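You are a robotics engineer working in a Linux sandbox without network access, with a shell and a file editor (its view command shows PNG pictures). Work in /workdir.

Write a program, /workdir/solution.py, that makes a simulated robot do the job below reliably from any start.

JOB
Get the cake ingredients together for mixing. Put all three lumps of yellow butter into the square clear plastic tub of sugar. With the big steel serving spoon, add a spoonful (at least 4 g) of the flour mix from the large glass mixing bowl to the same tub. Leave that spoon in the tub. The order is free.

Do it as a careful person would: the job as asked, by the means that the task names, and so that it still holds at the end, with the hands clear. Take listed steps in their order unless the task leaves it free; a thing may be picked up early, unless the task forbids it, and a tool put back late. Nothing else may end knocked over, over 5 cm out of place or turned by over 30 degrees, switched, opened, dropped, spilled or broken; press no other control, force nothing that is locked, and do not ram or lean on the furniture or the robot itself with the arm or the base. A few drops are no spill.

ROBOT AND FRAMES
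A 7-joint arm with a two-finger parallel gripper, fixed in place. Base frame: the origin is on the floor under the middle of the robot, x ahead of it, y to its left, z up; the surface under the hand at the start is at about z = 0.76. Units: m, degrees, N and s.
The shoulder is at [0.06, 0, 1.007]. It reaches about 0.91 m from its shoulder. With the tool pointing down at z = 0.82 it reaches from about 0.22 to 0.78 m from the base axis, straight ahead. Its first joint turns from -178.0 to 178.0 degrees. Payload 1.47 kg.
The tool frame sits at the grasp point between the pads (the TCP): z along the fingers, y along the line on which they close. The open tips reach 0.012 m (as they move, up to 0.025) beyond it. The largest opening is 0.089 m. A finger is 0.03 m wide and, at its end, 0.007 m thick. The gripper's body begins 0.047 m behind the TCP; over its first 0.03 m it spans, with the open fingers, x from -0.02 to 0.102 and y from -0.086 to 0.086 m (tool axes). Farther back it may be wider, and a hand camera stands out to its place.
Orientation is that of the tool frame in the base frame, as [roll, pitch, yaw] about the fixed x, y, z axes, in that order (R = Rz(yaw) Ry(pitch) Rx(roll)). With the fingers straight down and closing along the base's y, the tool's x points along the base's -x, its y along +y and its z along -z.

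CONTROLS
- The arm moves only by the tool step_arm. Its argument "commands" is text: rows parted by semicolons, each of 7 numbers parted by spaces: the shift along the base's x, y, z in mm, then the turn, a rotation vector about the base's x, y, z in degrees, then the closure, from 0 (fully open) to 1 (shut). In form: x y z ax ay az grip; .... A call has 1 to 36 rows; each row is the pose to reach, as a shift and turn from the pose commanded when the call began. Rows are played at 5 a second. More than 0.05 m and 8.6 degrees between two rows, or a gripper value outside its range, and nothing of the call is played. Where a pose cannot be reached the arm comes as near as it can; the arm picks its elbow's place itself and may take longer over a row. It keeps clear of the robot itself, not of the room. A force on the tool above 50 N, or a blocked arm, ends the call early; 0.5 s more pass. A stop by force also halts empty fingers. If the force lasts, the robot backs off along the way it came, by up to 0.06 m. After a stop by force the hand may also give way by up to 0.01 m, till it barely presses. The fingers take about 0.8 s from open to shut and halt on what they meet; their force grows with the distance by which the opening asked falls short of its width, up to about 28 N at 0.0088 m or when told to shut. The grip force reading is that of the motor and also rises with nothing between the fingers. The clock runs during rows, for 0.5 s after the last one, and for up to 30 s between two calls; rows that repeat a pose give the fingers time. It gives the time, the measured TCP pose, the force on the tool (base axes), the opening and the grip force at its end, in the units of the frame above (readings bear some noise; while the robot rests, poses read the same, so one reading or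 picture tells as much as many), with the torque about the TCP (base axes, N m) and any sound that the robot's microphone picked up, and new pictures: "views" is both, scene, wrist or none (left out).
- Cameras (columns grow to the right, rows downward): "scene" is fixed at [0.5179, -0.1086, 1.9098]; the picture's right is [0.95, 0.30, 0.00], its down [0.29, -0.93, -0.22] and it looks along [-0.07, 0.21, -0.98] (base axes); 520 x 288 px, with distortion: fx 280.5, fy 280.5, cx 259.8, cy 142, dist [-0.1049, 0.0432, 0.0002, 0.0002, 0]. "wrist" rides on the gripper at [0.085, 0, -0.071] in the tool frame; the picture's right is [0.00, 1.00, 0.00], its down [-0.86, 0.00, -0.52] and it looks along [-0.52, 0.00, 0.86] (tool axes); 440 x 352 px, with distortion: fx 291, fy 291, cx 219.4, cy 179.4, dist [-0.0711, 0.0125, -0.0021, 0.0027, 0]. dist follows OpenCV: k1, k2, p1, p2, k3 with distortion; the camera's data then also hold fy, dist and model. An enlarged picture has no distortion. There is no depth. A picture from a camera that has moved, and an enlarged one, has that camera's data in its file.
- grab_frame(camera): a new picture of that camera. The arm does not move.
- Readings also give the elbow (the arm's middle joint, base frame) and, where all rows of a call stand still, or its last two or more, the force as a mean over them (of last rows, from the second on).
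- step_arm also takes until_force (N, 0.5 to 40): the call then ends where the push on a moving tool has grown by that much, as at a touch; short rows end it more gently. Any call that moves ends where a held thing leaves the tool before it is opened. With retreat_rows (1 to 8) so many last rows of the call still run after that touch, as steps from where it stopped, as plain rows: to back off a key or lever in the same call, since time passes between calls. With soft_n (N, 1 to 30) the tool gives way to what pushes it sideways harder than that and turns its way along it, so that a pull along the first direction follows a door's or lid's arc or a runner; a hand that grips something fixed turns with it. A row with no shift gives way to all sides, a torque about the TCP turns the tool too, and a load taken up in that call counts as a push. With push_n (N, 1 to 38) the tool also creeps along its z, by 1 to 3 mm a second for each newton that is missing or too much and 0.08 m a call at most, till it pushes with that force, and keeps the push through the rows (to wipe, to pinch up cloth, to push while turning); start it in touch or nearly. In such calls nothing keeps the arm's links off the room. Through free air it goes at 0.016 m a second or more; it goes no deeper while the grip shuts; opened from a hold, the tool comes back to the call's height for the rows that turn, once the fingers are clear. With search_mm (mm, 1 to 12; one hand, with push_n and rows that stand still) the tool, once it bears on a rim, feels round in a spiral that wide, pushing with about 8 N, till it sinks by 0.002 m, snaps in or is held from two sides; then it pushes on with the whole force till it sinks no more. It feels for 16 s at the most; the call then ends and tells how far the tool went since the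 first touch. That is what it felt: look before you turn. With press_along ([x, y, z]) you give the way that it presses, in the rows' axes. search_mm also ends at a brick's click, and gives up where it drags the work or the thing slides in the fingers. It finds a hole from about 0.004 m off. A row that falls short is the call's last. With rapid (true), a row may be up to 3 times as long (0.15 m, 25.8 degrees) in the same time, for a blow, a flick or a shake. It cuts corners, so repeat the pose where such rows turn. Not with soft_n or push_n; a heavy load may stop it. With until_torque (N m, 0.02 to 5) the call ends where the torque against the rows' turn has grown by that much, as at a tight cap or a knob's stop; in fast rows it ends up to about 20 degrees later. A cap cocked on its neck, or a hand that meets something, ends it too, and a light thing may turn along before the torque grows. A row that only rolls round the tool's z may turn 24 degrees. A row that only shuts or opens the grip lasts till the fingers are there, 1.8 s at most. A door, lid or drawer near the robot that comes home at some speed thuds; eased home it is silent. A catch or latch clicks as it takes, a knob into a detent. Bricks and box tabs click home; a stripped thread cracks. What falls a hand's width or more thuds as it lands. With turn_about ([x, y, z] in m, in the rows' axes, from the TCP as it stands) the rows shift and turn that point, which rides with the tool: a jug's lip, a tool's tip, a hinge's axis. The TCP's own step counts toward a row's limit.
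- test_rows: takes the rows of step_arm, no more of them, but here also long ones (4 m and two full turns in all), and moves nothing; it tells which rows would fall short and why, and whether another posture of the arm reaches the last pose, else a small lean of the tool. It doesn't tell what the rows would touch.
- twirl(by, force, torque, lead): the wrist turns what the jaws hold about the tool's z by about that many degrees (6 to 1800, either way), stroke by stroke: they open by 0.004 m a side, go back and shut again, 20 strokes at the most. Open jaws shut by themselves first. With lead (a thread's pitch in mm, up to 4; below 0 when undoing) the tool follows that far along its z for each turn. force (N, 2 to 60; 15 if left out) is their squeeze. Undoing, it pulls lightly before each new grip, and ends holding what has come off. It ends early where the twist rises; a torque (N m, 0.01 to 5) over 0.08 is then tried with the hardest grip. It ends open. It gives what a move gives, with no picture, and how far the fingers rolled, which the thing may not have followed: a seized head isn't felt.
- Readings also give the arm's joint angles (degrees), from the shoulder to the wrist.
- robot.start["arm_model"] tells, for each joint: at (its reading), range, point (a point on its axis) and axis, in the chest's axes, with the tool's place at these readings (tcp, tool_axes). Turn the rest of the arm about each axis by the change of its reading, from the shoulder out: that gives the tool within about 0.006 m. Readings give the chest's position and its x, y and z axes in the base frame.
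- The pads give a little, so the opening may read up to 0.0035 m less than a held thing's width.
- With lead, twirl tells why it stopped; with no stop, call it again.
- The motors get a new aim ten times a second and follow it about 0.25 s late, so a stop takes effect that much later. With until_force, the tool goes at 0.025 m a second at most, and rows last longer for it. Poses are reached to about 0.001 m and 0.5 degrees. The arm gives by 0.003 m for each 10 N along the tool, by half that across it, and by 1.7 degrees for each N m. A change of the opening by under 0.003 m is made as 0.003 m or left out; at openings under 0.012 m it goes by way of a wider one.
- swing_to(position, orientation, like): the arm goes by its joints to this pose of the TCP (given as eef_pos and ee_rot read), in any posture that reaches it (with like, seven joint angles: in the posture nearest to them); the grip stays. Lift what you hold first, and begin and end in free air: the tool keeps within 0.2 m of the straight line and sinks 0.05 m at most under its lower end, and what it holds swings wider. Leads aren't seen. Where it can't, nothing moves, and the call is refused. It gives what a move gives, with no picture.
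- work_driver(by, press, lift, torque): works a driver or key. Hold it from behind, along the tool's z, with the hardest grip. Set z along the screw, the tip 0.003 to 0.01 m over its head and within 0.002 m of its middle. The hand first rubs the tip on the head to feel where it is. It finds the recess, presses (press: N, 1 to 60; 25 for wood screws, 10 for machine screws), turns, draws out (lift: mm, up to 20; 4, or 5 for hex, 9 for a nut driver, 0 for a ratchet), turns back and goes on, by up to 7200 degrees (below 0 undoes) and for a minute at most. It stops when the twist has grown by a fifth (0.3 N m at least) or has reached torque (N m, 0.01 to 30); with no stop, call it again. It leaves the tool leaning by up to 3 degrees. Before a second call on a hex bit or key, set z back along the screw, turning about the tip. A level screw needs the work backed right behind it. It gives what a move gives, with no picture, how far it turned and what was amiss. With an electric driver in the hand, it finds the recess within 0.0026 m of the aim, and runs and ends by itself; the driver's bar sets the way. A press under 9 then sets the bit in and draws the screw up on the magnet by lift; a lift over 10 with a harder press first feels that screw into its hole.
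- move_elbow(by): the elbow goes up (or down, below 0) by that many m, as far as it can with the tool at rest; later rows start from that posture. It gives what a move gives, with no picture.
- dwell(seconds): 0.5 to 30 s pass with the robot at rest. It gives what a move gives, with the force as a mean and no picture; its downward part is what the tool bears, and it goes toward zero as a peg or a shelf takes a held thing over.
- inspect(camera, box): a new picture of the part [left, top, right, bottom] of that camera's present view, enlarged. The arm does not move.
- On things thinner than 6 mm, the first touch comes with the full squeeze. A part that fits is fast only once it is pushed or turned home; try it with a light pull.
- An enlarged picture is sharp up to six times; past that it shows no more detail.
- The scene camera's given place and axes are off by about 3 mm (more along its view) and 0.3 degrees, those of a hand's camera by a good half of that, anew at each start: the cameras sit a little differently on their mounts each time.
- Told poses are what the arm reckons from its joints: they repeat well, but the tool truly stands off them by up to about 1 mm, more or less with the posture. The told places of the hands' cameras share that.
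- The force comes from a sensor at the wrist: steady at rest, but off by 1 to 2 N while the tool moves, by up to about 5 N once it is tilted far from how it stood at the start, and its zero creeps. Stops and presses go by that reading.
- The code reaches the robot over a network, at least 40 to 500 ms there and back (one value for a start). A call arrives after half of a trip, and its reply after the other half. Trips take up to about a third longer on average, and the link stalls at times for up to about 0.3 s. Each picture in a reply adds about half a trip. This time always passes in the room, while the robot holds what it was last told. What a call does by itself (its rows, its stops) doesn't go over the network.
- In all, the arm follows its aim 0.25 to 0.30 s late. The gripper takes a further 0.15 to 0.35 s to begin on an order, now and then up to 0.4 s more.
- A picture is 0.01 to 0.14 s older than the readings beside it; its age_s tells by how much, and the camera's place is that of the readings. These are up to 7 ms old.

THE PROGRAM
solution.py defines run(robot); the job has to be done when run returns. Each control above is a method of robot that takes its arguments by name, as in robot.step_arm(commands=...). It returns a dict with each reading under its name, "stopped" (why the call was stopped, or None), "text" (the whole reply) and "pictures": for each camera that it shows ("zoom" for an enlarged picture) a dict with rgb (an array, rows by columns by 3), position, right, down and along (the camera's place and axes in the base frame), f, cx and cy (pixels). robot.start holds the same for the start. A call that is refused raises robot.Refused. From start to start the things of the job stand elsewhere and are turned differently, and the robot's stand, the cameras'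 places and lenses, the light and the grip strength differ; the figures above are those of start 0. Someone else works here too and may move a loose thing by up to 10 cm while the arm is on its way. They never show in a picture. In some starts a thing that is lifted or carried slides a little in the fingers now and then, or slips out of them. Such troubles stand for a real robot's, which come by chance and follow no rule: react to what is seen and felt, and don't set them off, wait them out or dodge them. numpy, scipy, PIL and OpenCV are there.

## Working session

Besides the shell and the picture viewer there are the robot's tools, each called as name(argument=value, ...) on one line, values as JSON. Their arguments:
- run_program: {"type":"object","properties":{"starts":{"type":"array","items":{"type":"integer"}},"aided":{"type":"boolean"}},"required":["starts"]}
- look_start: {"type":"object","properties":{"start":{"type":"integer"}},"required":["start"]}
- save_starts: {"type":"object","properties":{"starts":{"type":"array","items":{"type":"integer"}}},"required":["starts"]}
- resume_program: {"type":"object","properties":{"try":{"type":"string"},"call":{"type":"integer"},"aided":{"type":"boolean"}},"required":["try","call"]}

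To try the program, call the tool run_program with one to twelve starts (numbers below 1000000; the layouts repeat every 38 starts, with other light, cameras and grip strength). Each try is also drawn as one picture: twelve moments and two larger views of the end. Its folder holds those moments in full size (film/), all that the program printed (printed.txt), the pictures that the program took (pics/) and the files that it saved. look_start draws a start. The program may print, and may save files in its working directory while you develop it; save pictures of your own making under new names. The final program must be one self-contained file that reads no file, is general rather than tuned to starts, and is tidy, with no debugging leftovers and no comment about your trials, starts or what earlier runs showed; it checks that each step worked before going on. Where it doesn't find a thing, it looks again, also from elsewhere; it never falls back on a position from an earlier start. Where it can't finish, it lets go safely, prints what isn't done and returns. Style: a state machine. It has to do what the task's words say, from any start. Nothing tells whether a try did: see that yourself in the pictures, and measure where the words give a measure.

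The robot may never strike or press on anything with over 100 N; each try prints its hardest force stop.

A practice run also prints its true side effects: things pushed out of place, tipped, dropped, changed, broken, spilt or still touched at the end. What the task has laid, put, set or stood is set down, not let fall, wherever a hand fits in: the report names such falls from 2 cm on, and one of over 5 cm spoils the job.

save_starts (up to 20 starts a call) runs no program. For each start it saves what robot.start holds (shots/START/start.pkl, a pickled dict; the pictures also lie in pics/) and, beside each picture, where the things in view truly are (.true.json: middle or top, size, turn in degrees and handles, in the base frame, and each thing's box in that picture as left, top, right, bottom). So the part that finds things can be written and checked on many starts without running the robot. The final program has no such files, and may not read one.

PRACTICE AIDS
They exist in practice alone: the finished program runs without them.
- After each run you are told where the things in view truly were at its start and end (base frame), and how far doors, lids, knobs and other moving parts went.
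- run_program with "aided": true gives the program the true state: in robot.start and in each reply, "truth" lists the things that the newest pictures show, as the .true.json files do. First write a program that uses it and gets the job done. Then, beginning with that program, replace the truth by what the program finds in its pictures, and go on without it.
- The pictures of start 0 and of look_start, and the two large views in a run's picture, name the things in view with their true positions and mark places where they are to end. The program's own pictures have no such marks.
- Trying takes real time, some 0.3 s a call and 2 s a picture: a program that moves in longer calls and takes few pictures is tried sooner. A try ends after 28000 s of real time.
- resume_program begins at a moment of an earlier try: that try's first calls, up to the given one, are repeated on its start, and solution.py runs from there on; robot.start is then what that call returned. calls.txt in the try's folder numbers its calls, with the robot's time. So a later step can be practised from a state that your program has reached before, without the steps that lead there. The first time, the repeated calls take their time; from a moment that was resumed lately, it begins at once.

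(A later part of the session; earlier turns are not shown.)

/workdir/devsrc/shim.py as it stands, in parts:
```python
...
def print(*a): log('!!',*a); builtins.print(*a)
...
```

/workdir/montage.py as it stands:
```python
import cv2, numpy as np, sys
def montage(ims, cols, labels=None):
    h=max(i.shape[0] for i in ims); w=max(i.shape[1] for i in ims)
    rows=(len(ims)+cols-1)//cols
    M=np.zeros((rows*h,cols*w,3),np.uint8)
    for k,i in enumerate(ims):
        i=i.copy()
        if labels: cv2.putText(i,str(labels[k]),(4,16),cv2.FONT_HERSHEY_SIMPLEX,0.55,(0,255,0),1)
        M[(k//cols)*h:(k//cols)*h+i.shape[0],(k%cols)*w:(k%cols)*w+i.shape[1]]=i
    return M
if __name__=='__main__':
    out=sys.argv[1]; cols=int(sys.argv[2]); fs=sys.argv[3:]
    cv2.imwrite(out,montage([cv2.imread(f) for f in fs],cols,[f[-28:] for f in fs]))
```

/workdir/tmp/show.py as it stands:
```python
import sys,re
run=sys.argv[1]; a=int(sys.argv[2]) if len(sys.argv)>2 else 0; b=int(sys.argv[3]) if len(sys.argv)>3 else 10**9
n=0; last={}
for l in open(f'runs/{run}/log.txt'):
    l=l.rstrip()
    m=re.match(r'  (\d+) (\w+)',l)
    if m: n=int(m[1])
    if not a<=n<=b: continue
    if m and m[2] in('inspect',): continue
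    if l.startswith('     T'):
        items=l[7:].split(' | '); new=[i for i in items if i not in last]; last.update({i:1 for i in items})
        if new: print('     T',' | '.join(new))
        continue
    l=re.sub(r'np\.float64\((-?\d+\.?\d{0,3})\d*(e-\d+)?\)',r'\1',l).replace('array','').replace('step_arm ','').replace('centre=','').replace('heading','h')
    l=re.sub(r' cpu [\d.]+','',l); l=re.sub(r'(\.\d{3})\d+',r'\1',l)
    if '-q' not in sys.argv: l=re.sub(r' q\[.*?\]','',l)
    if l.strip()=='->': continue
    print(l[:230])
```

run_program(starts=[5,11,12,13,14,15,16,17,18,19,31,37], aided=true)

```text
start 5: the program ran to its end; ended at 66 s after 31 calls; force stops 0; side effects: something was spilt; picture: runs/019_start5/film.png
truly, at the start (base frame, m): butter piece middle [0.671, 0.375, 0.784], turned -32.0 degrees; clear plastic tub middle [0.531, 0.201, 0.831], turned -45.0 degrees; butter piece middle [0.729, 0.296, 0.789], turned -2.0 degrees; butter piece middle [0.585, 0.582, 0.782], turned 121.0 degrees; steel serving spoon middle [0.752, -0.01, 0.833], turned -173.0 degrees; large glass mixing bowl middle [0.704, -0.017, 0.813], turned -90.0 degrees
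truly, at the end (base frame, m): butter piece middle [0.671, 0.375, 0.784], turned -32.0 degrees; clear plastic tub middle [0.531, 0.201, 0.831], turned -45.0 degrees; butter piece middle [0.729, 0.296, 0.789], turned -2.0 degrees; butter piece middle [0.585, 0.582, 0.782], turned 121.0 degrees; steel serving spoon middle [0.53, 0.248, 0.868], turned -90.0 degrees; large glass mixing bowl middle [0.704, -0.017, 0.813], turned -90.0 degrees; salt mill plunger middle [0.768, 0.4, 0.878], slid to -0.0 (shut 0.0, open 0.016); steel salt mill middle [0.768, 0.4, 0.812], turned -90.0 degrees; baking powder lid middle [0.844, 0.052, 0.857], turned -105.0 degrees; strawberry middle [0.826, 0.31, 0.781], turned 8.0 degrees
truly, parts that move: salt mill plunger slides from 0 (shut) to 16 (open) mm: -0 at the start, -0 to -0 on the way, -0 at the end
Done: the butter, about 10 g of flour and the spoon are in the tub.

start 11: the program ran to its end; ended at 68 s after 31 calls; force stops 0; side effects: none; picture: runs/019_start11/film.png
truly, at the start (base frame, m): butter piece middle [0.391, 0.332, 0.784], turned 57.0 degrees; clear plastic tub middle [0.598, 0.282, 0.831], turned -103.0 degrees; butter piece middle [0.36, 0.52, 0.789], turned -142.0 degrees; butter piece middle [0.698, 0.501, 0.782], turned 3.0 degrees; steel serving spoon middle [0.702, -0.06, 0.833], turned -173.0 degrees; large glass mixing bowl middle [0.654, -0.067, 0.813], turned -90.0 degrees
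truly, at the end (base frame, m): butter piece middle [0.391, 0.332, 0.784], turned 57.0 degrees; clear plastic tub middle [0.593, 0.289, 0.831], turned -102.0 degrees; butter piece middle [0.36, 0.52, 0.789], turned -142.0 degrees; butter piece middle [0.698, 0.501, 0.782], turned 3.0 degrees; steel serving spoon middle [0.611, 0.262, 0.866], turned 123.0 degrees; large glass mixing bowl middle [0.654, -0.067, 0.813], turned -90.0 degrees; salt mill plunger middle [0.718, 0.351, 0.878], slid to -0.0 (shut 0.0, open 0.016); steel salt mill middle [0.718, 0.351, 0.812], turned -90.0 degrees; strawberry middle [0.776, 0.26, 0.781], turned 8.0 degrees; strawberry middle [0.806, 0.301, 0.797], turned -40.0 degrees; strawberry middle [0.78, 0.304, 0.781], turned 33.0 degrees; strawberry middle [0.794, 0.278, 0.784], turned 71.0 degrees; strawberry middle [0.827, 0.275, 0.804], turned 44.0 degrees; strawberry middle [0.797, 0.228, 0.78], turned -134.0 degrees; strawberry middle [0.814, 0.249, 0.784], turned -62.0 degrees; strawberry middle [0.806, 0.328, 0.78], turned -70.0 degrees
truly, parts that move: salt mill plunger slides from 0 (shut) to 16 (open) mm: -0 at the start, -0 to -0 on the way, -0 at the end
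Done: the butter, about 10 g of flour and the spoon are in the tub.

start 12: the program ran to its end; ended at 68 s after 31 calls; force stops 0; side effects: none; picture: runs/019_start12/film.png
truly, at the start (base frame, m): butter piece middle [0.58, 0.41, 0.784], turned -69.0 degrees; clear plastic tub middle [0.6, 0.102, 0.831], turned 146.0 degrees; butter piece middle [0.351, 0.356, 0.789], turned 1.0 degrees; butter piece middle [0.442, 0.144, 0.782], turned -35.0 degrees; steel serving spoon middle [0.702, -0.11, 0.833], turned -173.0 degrees; large glass mixing bowl middle [0.654, -0.117, 0.813], turned -90.0 degrees
truly, at the end (base frame, m): butter piece middle [0.58, 0.41, 0.784], turned -69.0 degrees; clear plastic tub middle [0.6, 0.11, 0.831], turned 147.0 degrees; butter piece middle [0.351, 0.356, 0.789], turned 1.0 degrees; butter piece middle [0.442, 0.144, 0.782], turned -35.0 degrees; steel serving spoon middle [0.608, 0.079, 0.865], turned 103.0 degrees; large glass mixing bowl middle [0.654, -0.117, 0.813], turned -90.0 degrees; salt mill plunger middle [0.718, 0.3, 0.878], slid to -0.0 (shut 0.0, open 0.016); baking powder lid middle [0.794, -0.048, 0.857], turned -105.0 degrees; steel salt mill middle [0.718, 0.3, 0.812], turned -90.0 degrees; strawberry middle [0.776, 0.21, 0.781], turned 8.0 degrees; strawberry middle [0.797, 0.178, 0.78], turned -134.0 degrees; strawberry middle [0.817, 0.164, 0.788], turned -168.0 degrees; white baking powder tub middle [0.794, -0.048, 0.81], turned -105.0 degrees; gold butter wrapper middle [0.798, 0.051, 0.788], turned -112.0 degrees; strawberry middle [0.794, 0.228, 0.784], turned 71.0 degrees; strawberry middle [0.814, 0.199, 0.784], turned -62.0 degrees
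truly, parts that move: salt mill plunger slides from 0 (shut) to 16 (open) mm: -0 at the start, -0 to -0 on the way, -0 at the end
Done: the butter, about 10 g of flour and the spoon are in the tub.

start 13: the program ran to its end; ended at 69 s after 30 calls; force stops 0; side effects: none; picture: runs/019_start13/film.png
truly, at the start (base frame, m): butter piece middle [0.473, 0.265, 0.784], turned 78.0 degrees; clear plastic tub middle [0.588, 0.134, 0.831], turned -11.0 degrees; butter piece middle [0.654, 0.342, 0.789], turned 81.0 degrees; butter piece middle [0.584, 0.249, 0.782], turned -118.0 degrees; steel serving spoon middle [0.702, -0.11, 0.833], turned -173.0 degrees; large glass mixing bowl middle [0.654, -0.117, 0.813], turned -90.0 degrees
truly, at the end (base frame, m): butter piece middle [0.473, 0.265, 0.784], turned 78.0 degrees; clear plastic tub middle [0.588, 0.134, 0.831], turned -11.0 degrees; butter piece middle [0.654, 0.342, 0.789], turned 81.0 degrees; butter piece middle [0.584, 0.249, 0.782], turned -118.0 degrees; steel serving spoon middle [0.604, 0.109, 0.862], turned 123.0 degrees; large glass mixing bowl middle [0.654, -0.117, 0.813], turned -90.0 degrees; salt mill plunger middle [0.718, 0.3, 0.878], slid to -0.0 (shut 0.0, open 0.016); steel salt mill middle [0.718, 0.3, 0.812], turned -90.0 degrees; baking powder lid middle [0.794, -0.048, 0.857], turned -105.0 degrees; strawberry middle [0.776, 0.21, 0.781], turned 8.0 degrees; strawberry middle [0.797, 0.178, 0.78], turned -134.0 degrees; strawberry middle [0.817, 0.164, 0.788], turned -168.0 degrees; strawberry middle [0.794, 0.228, 0.784], turned 71.0 degrees; strawberry middle [0.807, 0.251, 0.797], turned -40.0 degrees; strawberry middle [0.78, 0.254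, 0.781], turned 33.0 degrees; strawberry middle [0.814, 0.199, 0.784], turned -62.0 degrees
truly, parts that move: salt mill plunger slides from 0 (shut) to 16 (open) mm: -0 at the start, -0 to -0 on the way, -0 at the end
Done: the butter, about 10 g of flour and the spoon are in the tub.

start 14: the program ran to its end; ended at 63 s after 30 calls; force stops 0; side effects: none; picture: runs/019_start14/film.png
truly, at the start (base frame, m): butter piece middle [0.438, 0.429, 0.784], turned -94.0 degrees; clear plastic tub middle [0.535, 0.126, 0.831], turned 34.0 degrees; butter piece middle [0.722, 0.388, 0.789], turned -130.0 degrees; butter piece middle [0.753, 0.044, 0.782], turned -70.0 degrees; steel serving spoon middle [0.752, -0.11, 0.833], turned -173.0 degrees; large glass mixing bowl middle [0.704, -0.117, 0.813], turned -90.0 degrees
truly, at the end (base frame, m): butter piece middle [0.438, 0.429, 0.784], turned -94.0 degrees; clear plastic tub middle [0.533, 0.115, 0.831], turned 36.0 degrees; butter piece middle [0.722, 0.388, 0.789], turned -130.0 degrees; butter piece middle [0.753, 0.044, 0.782], turned -70.0 degrees; steel serving spoon middle [0.539, 0.146, 0.865], turned -101.0 degrees; large glass mixing bowl middle [0.704, -0.117, 0.813], turned -90.0 degrees; steel salt mill middle [0.768, 0.301, 0.812], turned -90.0 degrees; baking powder lid middle [0.844, -0.048, 0.857], turned -105.0 degrees; strawberry middle [0.826, 0.21, 0.781], turned 8.0 degrees; strawberry middle [0.847, 0.178, 0.78], turned -134.0 degrees
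truly, parts that move: salt mill plunger slides from 0 (shut) to 16 (open) mm: -0 at the start, -0 to -0 on the way, -0 at the end
Done: the butter, about 10 g of flour and the spoon are in the tub.

start 15: the program ran to its end; ended at 69 s after 31 calls; force stops 0; side effects: none; picture: runs/019_start15/film.png
truly, at the start (base frame, m): butter piece middle [0.645, 0.403, 0.784], turned -92.0 degrees; clear plastic tub middle [0.487, 0.063, 0.831], turned 130.0 degrees; butter piece middle [0.612, 0.336, 0.789], turned 28.0 degrees; butter piece middle [0.499, 0.211, 0.782], turned 108.0 degrees; steel serving spoon middle [0.752, -0.11, 0.833], turned -173.0 degrees; large glass mixing bowl middle [0.704, -0.117, 0.813], turned -90.0 degrees
truly, at the end (base frame, m): butter piece middle [0.645, 0.403, 0.784], turned -92.0 degrees; clear plastic tub middle [0.487, 0.063, 0.831], turned 130.0 degrees; butter piece middle [0.612, 0.336, 0.789], turned 28.0 degrees; butter piece middle [0.499, 0.211, 0.782], turned 108.0 degrees; steel serving spoon middle [0.489, 0.094, 0.861], turned -96.0 degrees; large glass mixing bowl middle [0.704, -0.117, 0.813], turned -90.0 degrees; salt mill plunger middle [0.768, 0.301, 0.878], slid to -0.0 (shut 0.0, open 0.016); baking powder lid middle [0.844, -0.048, 0.857], turned -105.0 degrees
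truly, parts that move: salt mill plunger slides from 0 (shut) to 16 (open) mm: -0 at the start, -0 to -0 on the way, -0 at the end
Done: the butter, about 10 g of flour and the spoon are in the tub.

start 16: the program ran to its end; ended at 65 s after 30 calls; force stops 0; side effects: none; picture: runs/019_start16/film.png
truly, at the start (base frame, m): butter piece middle [0.333, 0.212, 0.784], turned 167.0 degrees; clear plastic tub middle [0.427, 0.067, 0.831], turned -105.0 degrees; butter piece middle [0.484, 0.366, 0.789], turned 170.0 degrees; butter piece middle [0.584, 0.472, 0.782], turned 96.0 degrees; steel serving spoon middle [0.702, -0.11, 0.833], turned -173.0 degrees; large glass mixing bowl middle [0.654, -0.117, 0.813], turned -90.0 degrees
truly, at the end (base frame, m): butter piece middle [0.333, 0.212, 0.784], turned 167.0 degrees; clear plastic tub middle [0.423, 0.076, 0.831], turned -102.0 degrees; butter piece middle [0.484, 0.366, 0.789], turned 170.0 degrees; butter piece middle [0.584, 0.472, 0.782], turned 96.0 degrees; steel serving spoon middle [0.44, 0.049, 0.865], turned 123.0 degrees; large glass mixing bowl middle [0.654, -0.117, 0.813], turned -90.0 degrees
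Done: the butter, about 10 g of flour and the spoon are in the tub.

start 17: the program ran to its end; ended at 59 s after 29 calls; force stops 0; side effects: none; picture: runs/019_start17/film.png
truly, at the start (base frame, m): butter piece middle [0.341, 0.314, 0.784], turned -88.0 degrees; clear plastic tub middle [0.579, 0.17, 0.831], turned -65.0 degrees; butter piece middle [0.553, 0.472, 0.789], turned -165.0 degrees; butter piece middle [0.656, 0.386, 0.782], turned 165.0 degrees; steel serving spoon middle [0.702, -0.06, 0.833], turned -173.0 degrees; large glass mixing bowl middle [0.654, -0.067, 0.813], turned -90.0 degrees
truly, at the end (base frame, m): butter piece middle [0.341, 0.314, 0.784], turned -88.0 degrees; clear plastic tub middle [0.579, 0.17, 0.831], turned -65.0 degrees; butter piece middle [0.553, 0.472, 0.789], turned -165.0 degrees; butter piece middle [0.656, 0.386, 0.782], turned 165.0 degrees; steel serving spoon middle [0.593, 0.204, 0.862], turned -109.0 degrees; large glass mixing bowl middle [0.654, -0.067, 0.813], turned -90.0 degrees; salt mill plunger middle [0.718, 0.35, 0.878], slid to -0.0 (shut 0.0, open 0.016); baking powder lid middle [0.794, 0.002, 0.857], turned -105.0 degrees; steel salt mill middle [0.718, 0.35, 0.812], turned -90.0 degrees; strawberry middle [0.776, 0.26, 0.781], turned 8.0 degrees; strawberry middle [0.797, 0.228, 0.78], turned -134.0 degrees; strawberry middle [0.817, 0.214, 0.788], turned -168.0 degrees; strawberry middle [0.794, 0.278, 0.784], turned 71.0 degrees; strawberry middle [0.814, 0.249, 0.784], turned -62.0 degrees; strawberry middle [0.78, 0.304, 0.781], turned 33.0 degrees; strawberry middle [0.807, 0.301, 0.797], turned -40.0 degrees
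truly, parts that move: salt mill plunger slides from 0 (shut) to 16 (open) mm: -0 at the start, -0 to -0 on the way, -0 at the end
Done: the butter, about 10 g of flour and the spoon are in the tub.

start 18: the program ran to its end; ended at 68 s after 31 calls; force stops 0; side effects: none; picture: runs/019_start18/film.png
truly, at the start (base frame, m): butter piece middle [0.357, 0.042, 0.784], turned -126.0 degrees; clear plastic tub middle [0.59, 0.122, 0.831], turned -90.0 degrees; butter piece middle [0.424, 0.386, 0.789], turned 132.0 degrees; butter piece middle [0.619, 0.433, 0.782], turned 34.0 degrees; steel serving spoon middle [0.702, -0.11, 0.833], turned -173.0 degrees; large glass mixing bowl middle [0.654, -0.117, 0.813], turned -90.0 degrees
truly, at the end (base frame, m): butter piece middle [0.357, 0.042, 0.784], turned -126.0 degrees; clear plastic tub middle [0.585, 0.126, 0.831], turned -89.0 degrees; butter piece middle [0.424, 0.386, 0.789], turned 132.0 degrees; butter piece middle [0.619, 0.433, 0.782], turned 34.0 degrees; steel serving spoon middle [0.608, 0.104, 0.866], turned 136.0 degrees; large glass mixing bowl middle [0.654, -0.117, 0.813], turned -90.0 degrees; salt mill plunger middle [0.718, 0.301, 0.878], slid to -0.0 (shut 0.0, open 0.016); baking powder lid middle [0.794, -0.048, 0.857], turned -105.0 degrees; steel salt mill middle [0.718, 0.301, 0.812], turned -90.0 degrees; strawberry middle [0.776, 0.21, 0.781], turned 8.0 degrees; strawberry middle [0.797, 0.178, 0.78], turned -134.0 degrees; strawberry middle [0.817, 0.164, 0.788], turned -168.0 degrees; strawberry middle [0.794, 0.228, 0.784], turned 71.0 degrees; strawberry middle [0.814, 0.199, 0.784], turned -62.0 degrees; strawberry middle [0.806,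 0.251, 0.797], turned -40.0 degrees; strawberry middle [0.827, 0.225, 0.804], turned 44.0 degrees
truly, parts that move: salt mill plunger slides from 0 (shut) to 16 (open) mm: -0 at the start, -0 to -0 on the way, -0 at the end
Done: the butter, about 10 g of flour and the spoon are in the tub.

start 19: the program ran to its end; ended at 82 s after 32 calls; force stops 0; side effects: none; picture: runs/019_start19/film.png
truly, at the start (base frame, m): butter piece middle [0.47, 0.259, 0.784], turned -96.0 degrees; clear plastic tub middle [0.44, 0.105, 0.831], turned -158.0 degrees; butter piece middle [0.318, 0.363, 0.789], turned 129.0 degrees; butter piece middle [0.6, 0.09, 0.782], turned 120.0 degrees; steel serving spoon middle [0.702, -0.11, 0.833], turned -173.0 degrees; large glass mixing bowl middle [0.654, -0.117, 0.813], turned -90.0 degrees
truly, at the end (base frame, m): butter piece middle [0.47, 0.259, 0.784], turned -96.0 degrees; clear plastic tub middle [0.437, 0.099, 0.831], turned -159.0 degrees; butter piece middle [0.318, 0.363, 0.789], turned 129.0 degrees; butter piece middle [0.6, 0.09, 0.782], turned 120.0 degrees; steel serving spoon middle [0.446, 0.128, 0.861], turned -111.0 degrees; large glass mixing bowl middle [0.654, -0.117, 0.813], turned -90.0 degrees; salt mill plunger middle [0.718, 0.3, 0.878], slid to -0.0 (shut 0.0, open 0.016); steel salt mill middle [0.718, 0.3, 0.812], turned -90.0 degrees
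truly, parts that move: salt mill plunger slides from 0 (shut) to 16 (open) mm: -0 at the start, -0 to -0 on the way, -0 at the end
Done: the butter, about 10 g of flour and the spoon are in the tub.

start 31: the program ran to its end; ended at 65 s after 29 calls; force stops 0; side effects: none; picture: runs/019_start31/film.png
truly, at the start (base frame, m): butter piece middle [0.123, 0.603, 0.784], turned 51.0 degrees; clear plastic tub middle [0.345, 0.61, 0.831], turned -29.0 degrees; butter piece middle [0.016, 0.876, 0.789], turned -89.0 degrees; butter piece middle [0.076, 0.556, 0.782], turned -152.0 degrees; steel serving spoon middle [0.539, 0.525, 0.833], turned -128.0 degrees; large glass mixing bowl middle [0.51, 0.486, 0.813], turned -45.0 degrees
truly, at the end (base frame, m): butter piece middle [0.123, 0.603, 0.784], turned 51.0 degrees; clear plastic tub middle [0.339, 0.609, 0.831], turned -30.0 degrees; butter piece middle [0.016, 0.876, 0.789], turned -89.0 degrees; butter piece middle [0.076, 0.556, 0.782], turned -152.0 degrees; steel serving spoon middle [0.369, 0.616, 0.865], turned -166.0 degrees; large glass mixing bowl middle [0.51, 0.486, 0.813], turned -45.0 degrees; salt mill plunger middle [0.259, 0.826, 0.878], slid to -0.0 (shut 0.0, open 0.016); baking powder lid middle [0.56, 0.634, 0.857], turned -60.0 degrees; white baking powder tub middle [0.56, 0.634, 0.81], turned -60.0 degrees; steel salt mill middle [0.259, 0.826, 0.812], turned -45.0 degrees; gold butter wrapper middle [0.493, 0.707, 0.788], turned -67.0 degrees; strawberry middle [0.364, 0.803, 0.781], turned 53.0 degrees; strawberry middle [0.426, 0.8, 0.788], turned -123.0 degrees; strawberry middle [0.402, 0.795, 0.78], turned -89.0 degrees; strawberry middle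 [0.399, 0.823, 0.784], turned -17.0 degrees; strawberry middle [0.365, 0.829, 0.784], turned 116.0 degrees
truly, parts that move: salt mill plunger slides from 0 (shut) to 16 (open) mm: -0 at the start, -0 to -0 on the way, -0 at the end
Done: the butter, about 10 g of flour and the spoon are in the tub.

start 37: the program ran to its end; ended at 69 s after 30 calls; force stops 0; side effects: none; picture: runs/019_start37/film.png
truly, at the start (base frame, m): butter piece middle [0.435, -0.626, 0.784], turned 59.0 degrees; clear plastic tub middle [0.219, -0.635, 0.831], turned 170.0 degrees; butter piece middle [0.634, -0.611, 0.789], turned 170.0 degrees; butter piece middle [0.367, -0.638, 0.782], turned 93.0 degrees; steel serving spoon middle [-0.01, -0.702, 0.833], turned 97.0 degrees; large glass mixing bowl middle [-0.017, -0.654, 0.813], turned 180.0 degrees
truly, at the end (base frame, m): butter piece middle [0.435, -0.626, 0.784], turned 59.0 degrees; clear plastic tub middle [0.224, -0.632, 0.831], turned 169.0 degrees; butter piece middle [0.634, -0.611, 0.789], turned 170.0 degrees; butter piece middle [0.367, -0.638, 0.782], turned 93.0 degrees; steel serving spoon middle [0.198, -0.65, 0.867], turned 34.0 degrees; large glass mixing bowl middle [-0.017, -0.654, 0.813], turned 180.0 degrees; salt mill plunger middle [0.4, -0.718, 0.878], slid to -0.0 (shut 0.0, open 0.016); baking powder lid middle [0.051, -0.794, 0.857], turned 165.0 degrees; steel salt mill middle [0.4, -0.718, 0.812], turned 180.0 degrees; strawberry middle [0.31, -0.776, 0.781], turned -82.0 degrees; strawberry middle [0.277, -0.797, 0.78], turned 136.0 degrees; strawberry middle [0.264, -0.817, 0.788], turned 102.0 degrees; strawberry middle [0.328, -0.794, 0.784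], turned -19.0 degrees; strawberry middle [0.325, -0.827, 0.804], turned -46.0 degrees; strawberry middle [0.299, -0.814, 0.784], turned -152.0 degrees; strawberry middle [0.29, -0.848, 0.804], turned 162.0 degrees
truly, parts that move: salt mill plunger slides from 0 (shut) to 16 (open) mm: -0 at the start, -0 to -0 on the way, -0 at the end
Done: the butter, about 10 g of flour and the spoon are in the tub.
```

```bash
cd /workdir; for s in 5 11 12 13 14 15 16 17 18 19 31 37; do echo == $s; grep -h "     H" runs/019_start$s/log.txt | sed -E 's/SpoonHold\(station=0.008,//' | awk 'NR!=3 && NR!=5' | cut -c1-110; done; python3 tmp/show.py 019_start5 -q| cut -c1-200
```

```text
== 5
     H [-13.4   1.1   6.9] pitch -5 yaw -0 tilt 33 | believed [-7.9  0.   5. ]  pitch=-5)
     H [-15.6   0.5  16.4] pitch 12 yaw -0 tilt 17 | believed [-8.   0.   5.6]  pitch=-1.0)
     H [-13.3  -0.7  19.3] pitch 17 yaw 0 tilt 24 | believed [-8.   0.   5.6]  pitch=-1.0)
     H [-14.3   0.2  19.2] pitch 17 yaw 0 tilt 24 | believed [-8.   0.   5.6]  pitch=-1.0)
== 11
     H [-9.5  0.3 11.1] pitch 6 yaw 0 tilt 33 | believed [-8.   0.   6.7]  pitch=7)
     H [-9.1  0.6 11.4] pitch 12 yaw 0 tilt 5 | believed [-7.9  0.   7.3]  pitch=11.0)
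     H [-9.5 -0.3 10.7] pitch 9 yaw -0 tilt 4 | believed [-7.9  0.   7.3]  pitch=11.0)
     H [-9.5 -0.3 10.7] pitch 10 yaw 1 tilt 5 | believed [-7.9  0.   7.3]  pitch=11.0)
== 12
     H [-12.6   0.5   8.4] pitch 2 yaw 1 tilt 33 | believed [-8.   0.   6.1]  pitch=3)
     H [-12.8   0.   10.3] pitch 7 yaw 1 tilt 4 | believed [-8.   0.   6.7]  pitch=7.0)
     H [-13.3  -0.   10.1] pitch 6 yaw -0 tilt 5 | believed [-8.   0.   6.7]  pitch=7.0)
     H [-13.3  -0.    9.1] pitch 6 yaw -0 tilt 5 | believed [-8.   0.   6.7]  pitch=7.0)
== 13
     H [-11.2   0.5  11.1] pitch 2 yaw 1 tilt 33 | believed [-8.   0.   6.1]  pitch=3)
     H [-11.1  -0.   12.9] pitch 6 yaw 1 tilt 3 | believed [-8.   0.   6.7]  pitch=7.0)
     H [-9.3  0.1 14. ] pitch 9 yaw 0 tilt 8 | believed [-8.   0.   6.7]  pitch=7.0)
     H [-9.3  0.1 14. ] pitch 9 yaw 0 tilt 8 | believed [-8.   0.   6.7]  pitch=7.0)
== 14
     H [-11.5   0.5   7.5] pitch -10 yaw 1 tilt 33 | believed [-7.9  0.   4.5]  pitch=-9)
     H [-11.4   0.9   6.6] pitch -4 yaw 0 tilt 5 | believed [-7.9  0.   5. ]  pitch=-5.0)
     H [-10.7   0.5   7.8] pitch -6 yaw 0 tilt 5 | believed [-7.9  0.   5. ]  pitch=-5.0)
     H [-11.7   0.7   7.6] pitch -7 yaw 0 tilt 4 | believed [-7.9  0.   5. ]  pitch=-5.0)
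== 15
     H [-11.3   0.9   8.2] pitch -6 yaw 1 tilt 33 | believed [-7.9  0.   5. ]  pitch=-5)
     H [-11.4   0.3   9.5] pitch 0 yaw 0 tilt 5 | believed [-8.   0.   5.6]  pitch=-1.0)
     H [-8.8  0.  13.8] pitch 6 yaw 0 tilt 13 | believed [-8.   0.   5.6]  pitch=-1.0)
     H [-8.8  0.  13.8] pitch 5 yaw 0 tilt 12 | believed [-8.   0.   5.6]  pitch=-1.0)
== 16
     H [-11.6   0.9   9.2] pitch 2 yaw 1 tilt 33 | believed [-8.   0.   6.1]  pitch=3)
     H [-12.6   0.2  10.5] pitch 8 yaw -0 tilt 5 | believed [-8.   0.   6.7]  pitch=7.0)
     H [-10.8   1.1   9. ] pitch 6 yaw -0 tilt 5 | believed [-8.   0.   6.7]  pitch=7.0)
     H [-11.7   0.5   9. ] pitch 6 yaw -0 tilt 5 | believed [-8.   0.   6.7]  pitch=7.0)
== 17
     H [-15.2   0.9   7.9] pitch 2 yaw 2 tilt 33 | believed [-8.   0.   6.1]  pitch=3)
     H [-12.9   0.7  17.3] pitch 19 yaw 1 tilt 16 | believed [-8.   0.   6.7]  pitch=7.0)
     H [-13.4  -0.1  17.1] pitch 19 yaw 0 tilt 18 | believed [-8.   0.   6.7]  pitch=7.0)
     H [-13.4  -0.1  17.1] pitch 20 yaw 0 tilt 19 | believed [-8.   0.   6.7]  pitch=7.0)
== 18
     H [-12.4   0.9   9.6] pitch 4 yaw 1 tilt 34 | believed [-8.   0.   6.1]  pitch=3)
     H [-12.1   0.5  10.2] pitch 8 yaw -0 tilt 5 | believed [-8.   0.   6.7]  pitch=7.0)
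     H [-11.6   0.3  10. ] pitch 6 yaw 0 tilt 5 | believed [-8.   0.   6.7]  pitch=7.0)
     H [-11.6   0.3  10. ] pitch 7 yaw 0 tilt 6 | believed [-8.   0.   6.7]  pitch=7.0)
== 19
     H [-9.   1.4 10.2] pitch 3 yaw 1 tilt 33 | believed [-8.   0.   6.1]  pitch=3)
     H [-9.9  0.9  9.9] pitch 8 yaw -0 tilt 5 | believed [-8.   0.   6.7]  pitch=7.0)
     H [-10.    0.4  10. ] pitch 5 yaw 0 tilt 4 | believed [-8.   0.   6.7]  pitch=7.0)
     H [-10.    0.4  10. ] pitch 5 yaw -1 tilt 4 | believed [-8.   0.   6.7]  pitch=7.0)
== 31
     H [-10.5  -0.5   6.9] pitch -13 yaw 1 tilt 33 | believed [-7.7  0.   3.9]  pitch=-13)
     H [-11.3  -0.6   7. ] pitch -7 yaw 0 tilt 6 | believed [-7.9  0.   4.5]  pitch=-9.0)
     H [-12.2  -0.2   6.7] pitch -9 yaw 1 tilt 6 | believed [-7.9  0.   4.5]  pitch=-9.0)
     H [-11.   -0.9   7. ] pitch -11 yaw -0 tilt 4 | believed [-7.9  0.   4.5]  pitch=-9.0)
== 37
     H [-12.7   2.2   7.6] pitch -10 yaw 0 tilt 33 | believed [-7.9  0.   4.5]  pitch=-9)
     H [-12.5   1.9   8.3] pitch -3 yaw 0 tilt 6 | believed [-7.9  0.   5. ]  pitch=-5.0)
     H [-11.3  -0.1   7.7] pitch -5 yaw 0 tilt 6 | believed [-7.9  0.   5. ]  pitch=-5.0)
     H [-12.    0.7   8.6] pitch -5 yaw 0 tilt 6 | believed [-7.9  0.   5. ]  pitch=-5.0)Traceback (most recent call last):
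  File "/workdir/tmp/show.py", line 2, in <module>
    run=sys.argv[1]; a=int(sys.argv[2]) if len(sys.argv)>2 else 0; b=int(sys.argv[3]) if len(sys.argv)>3 else 10**9
                       ~~~^^^^^^^^^^^^^
ValueError: invalid literal for int() with base 10: '-q'
```

View /workdir/runs/019_start5/film.png

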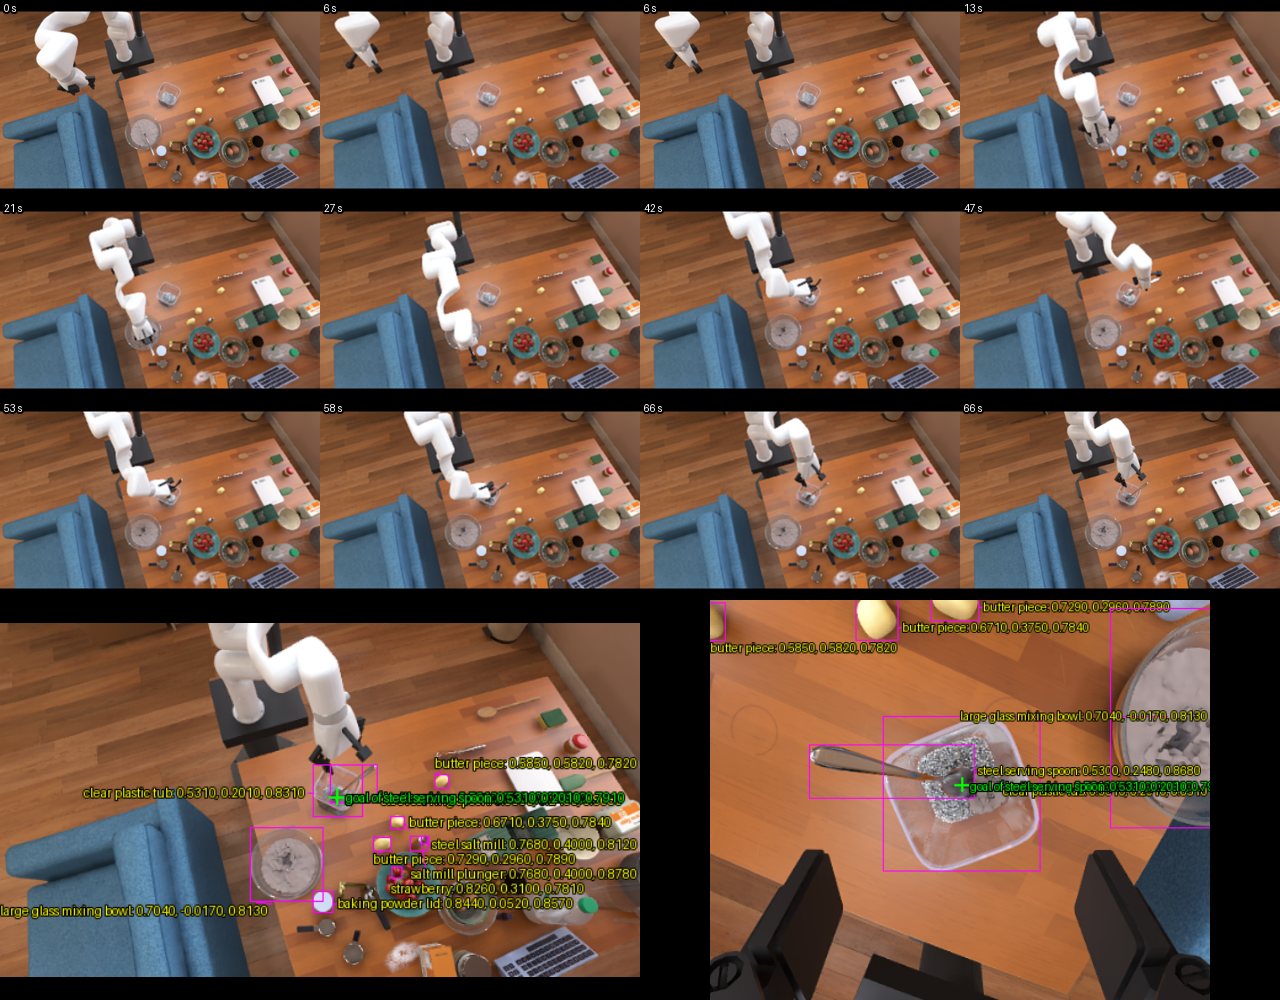

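```bash
cd /workdir; sed -i 's/^run=sys.argv\[1\];.*/av=[x for x in sys.argv if x!="-q"]; run=av[1]; a=int(av[2]) if len(av)>2 else 0; b=int(av[3]) if len(av)>3 else 10**9/' tmp/show.py; python3 tmp/show.py 019_start5 10 30 | grep -v "^     T" | cut -c1-150; python3 montage.py tmp/a.png 3 $(ls runs/019_start5/pics/*_wrist.png | tail -7) $(ls runs/019_start5/pics/*_zoom.png | tail -1)
```

```text
  10 t21.0 p[0.758, -0.008, 0.846] rot[179.6, -38.3, 6.0] F[0.2, 0.1, 0.1] gap 0.030 sq 0.1 ask 0.030
  11 t22.2 p[0.758, -0.009, 0.846] rot[179.5, -38.3, 6.1] F[0.3, -0.5, 0.5] gap 0.008 sq 27.7 ask 0.000
  12 grab_frame wrist
     H [-13.4   1.1   6.9] pitch -5 yaw -0 tilt 33 | believed [-7.9  0.   5. ] SpoonHold(station=0.008, pitch=-5)
   -> SpoonHold(station=0.008, pitch=-5)
STATE scoop
  13 t26.5 p[0.787, -0.005, 0.889] rot[179.8, -5.1, 6.1] F[-0.1, 0.2, -0.3] gap 0.009 sq 27.7 ask 0.000
  14 grab_frame wrist
     H [-15.6   0.5  16.4] pitch 12 yaw -0 tilt 17 | believed [-8.   0.   5.6] SpoonHold(station=0.008, pitch=-1.0)
   -> SpoonHold(station=0.008, pitch=-1.0)
STATE carry_spoon
  15 t33.7 p[0.533, 0.242, 0.976] rot[-180.0, -7.2, 90.1] F[0.5, -0.1, -0.9] gap 0.008 sq 28.2 ask 0.000
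  16 grab_frame wrist
     H [-13.5  -0.7  20.3] pitch 19 yaw -0 tilt 26 | believed [-8.   0.   5.6] SpoonHold(station=0.008, pitch=-1.0)
   -> (Tub(([0.531, 0.203, 0.902]), yaw=-44.075), SpoonHold(station=0.008, pitch=-1.0))
STATE pour
  17 t37.1 p[0.529, 0.289, 0.956] rot[179.6, -7.0, 90.7] F[0.2, -0.3, -0.8] gap 0.008 sq 27.9 ask 0.000
  18 grab_frame wrist
     H [-13.3  -0.7  19.3] pitch 17 yaw 0 tilt 24 | believed [-8.   0.   5.6] SpoonHold(station=0.008, pitch=-1.0)
  19 t41.8 p[0.530, 0.223, 0.965] rot[179.5, -61.0, 90.8] F[0.3, 0.0, -0.4] gap 0.008 sq 27.9 ask 0.000
  20 dwell t43.5 p[0.530, 0.223, 0.965] rot[179.5, -61.0, 90.8] F[0.16, 0.11, -0.48] M[-0.03, 0.0, -0.05] gap 0.008 sq 27.6
  21 grab_frame wrist
     H [-13.   -0.5  18.8] pitch 17 yaw 1 tilt 78 | believed [-8.   0.   5.6] SpoonHold(station=0.008, pitch=-1.0)
  22 t47.3 p[0.529, 0.289, 0.956] rot[179.5, -7.2, 90.9] F[0.1, -0.1, -0.7] gap 0.008 sq 27.9 ask 0.000
  23 grab_frame wrist
     H [-14.3   0.2  19.2] pitch 17 yaw 0 tilt 24 | believed [-8.   0.   5.6] SpoonHold(station=0.008, pitch=-1.0)
   -> 10.0
STATE leave_spoon
  24 t52.7 p[0.530, 0.218, 0.952] rot[179.7, -55.2, 90.7] F[-0.1, 0.3, -0.4] gap 0.008 sq 28.4 ask 0.000
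  25 t55.9 p[0.530, 0.218, 0.901] rot[179.7, -55.1, 90.7] F[0.0, 0.0, 0.1] gap 0.008 sq 28.2 ask 0.000 stopped in row 9: the force on the tool changed
  26 t57.1 p[0.530, 0.219, 0.901] rot[180.0, -53.5, 90.5] F[0.1, 0.1, -0.3] gap 0.008 sq 28.0 ask 0.000 stopped in row 3: the force on the tool change
  27 t58.4 p[0.530, 0.219, 0.901] rot[-179.8, -53.0, 90.3] F[0.0, -0.1, 0.2] gap 0.029 sq 0.0 ask 0.030
  28 t62.3 p[0.530, 0.171, 1.038] rot[-179.8, -53.0, 90.3] F[0.3, -0.1, -0.1] gap 0.029 sq 0.1 ask 0.030
STATE check
  29 t66.0 p[0.532, 0.203, 1.101] rot[-179.9, -19.4, 23.5] F[0.1, 0.0, -0.2] gap 0.088 sq 0.0 ask 0.088
  30 grab_frame wrist
```

View /workdir/tmp/a.png

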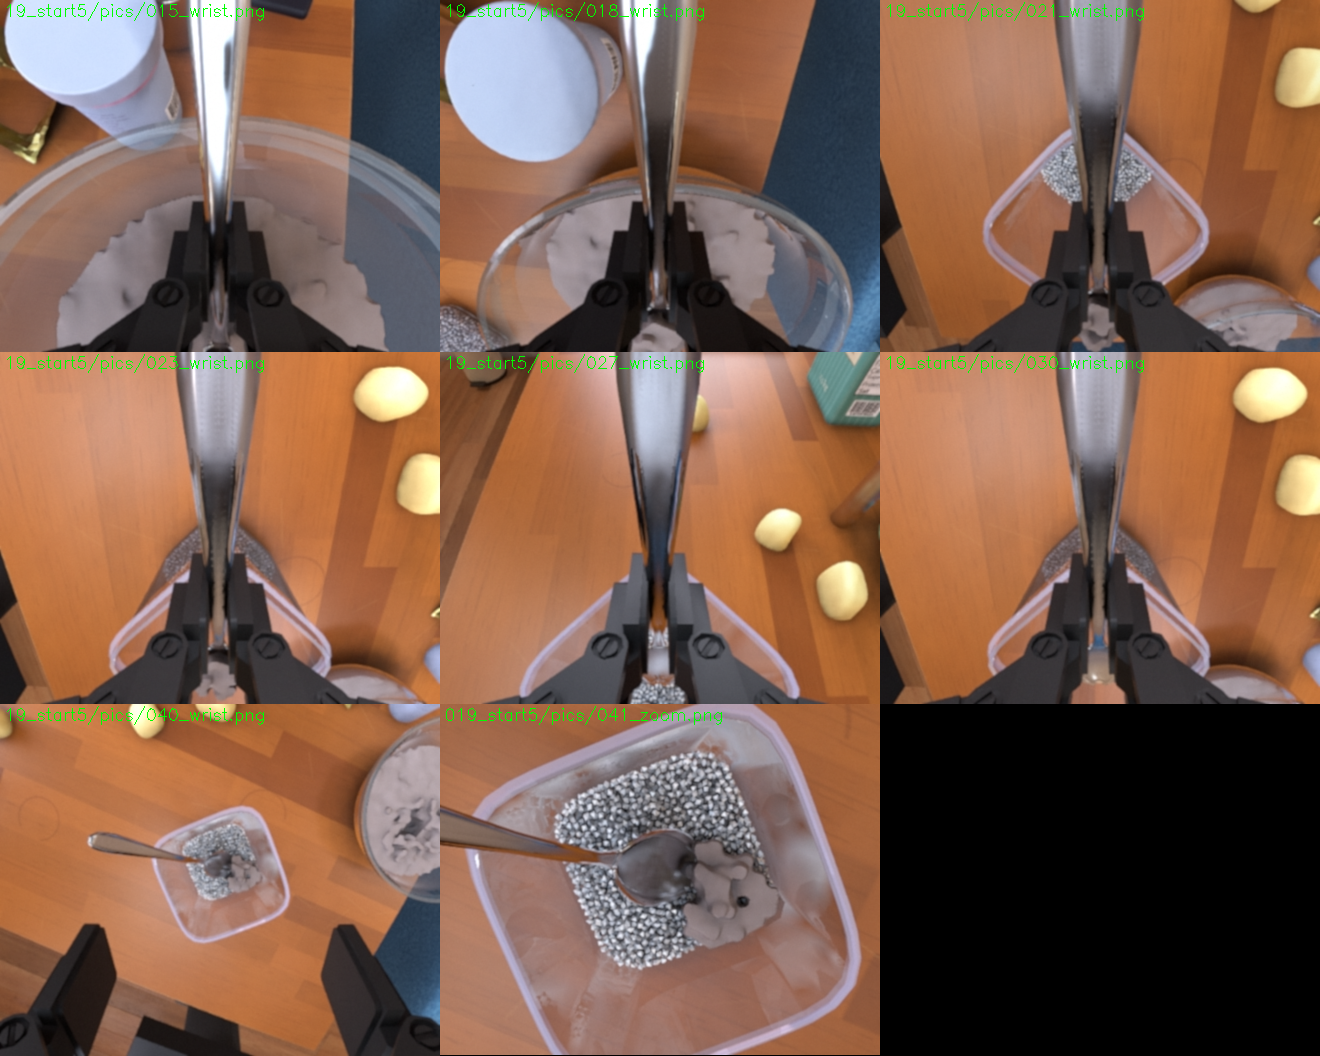

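```bash
cd /workdir; ls runs/019_start5/film; python3 - <<'EOF'
import cv2,glob,numpy as np
fs=sorted(glob.glob('runs/019_start5/film/*'))
ims=[cv2.imread(fs[i]) for i in (1,6,7,11)]
print(ims[0].shape)
h,w=ims[0].shape[:2]
c=[cv2.resize(i[int(h*.2):int(h*.85),int(w*.3):int(w*.68)],None,fx=3,fy=3,interpolation=cv2.INTER_CUBIC) for i in ims]
cv2.imwrite('tmp/a.png',np.vstack([np.hstack(c[:2]),np.hstack(c[2:])]))
EOF
```

```text
00_0s.png
01_6s.png
02_6s.png
03_13s.png
04_21s.png
05_27s.png
06_42s.png
07_47s.png
08_53s.png
09_58s.png
10_66s.png
11_66s.png
(400, 640, 3)
```

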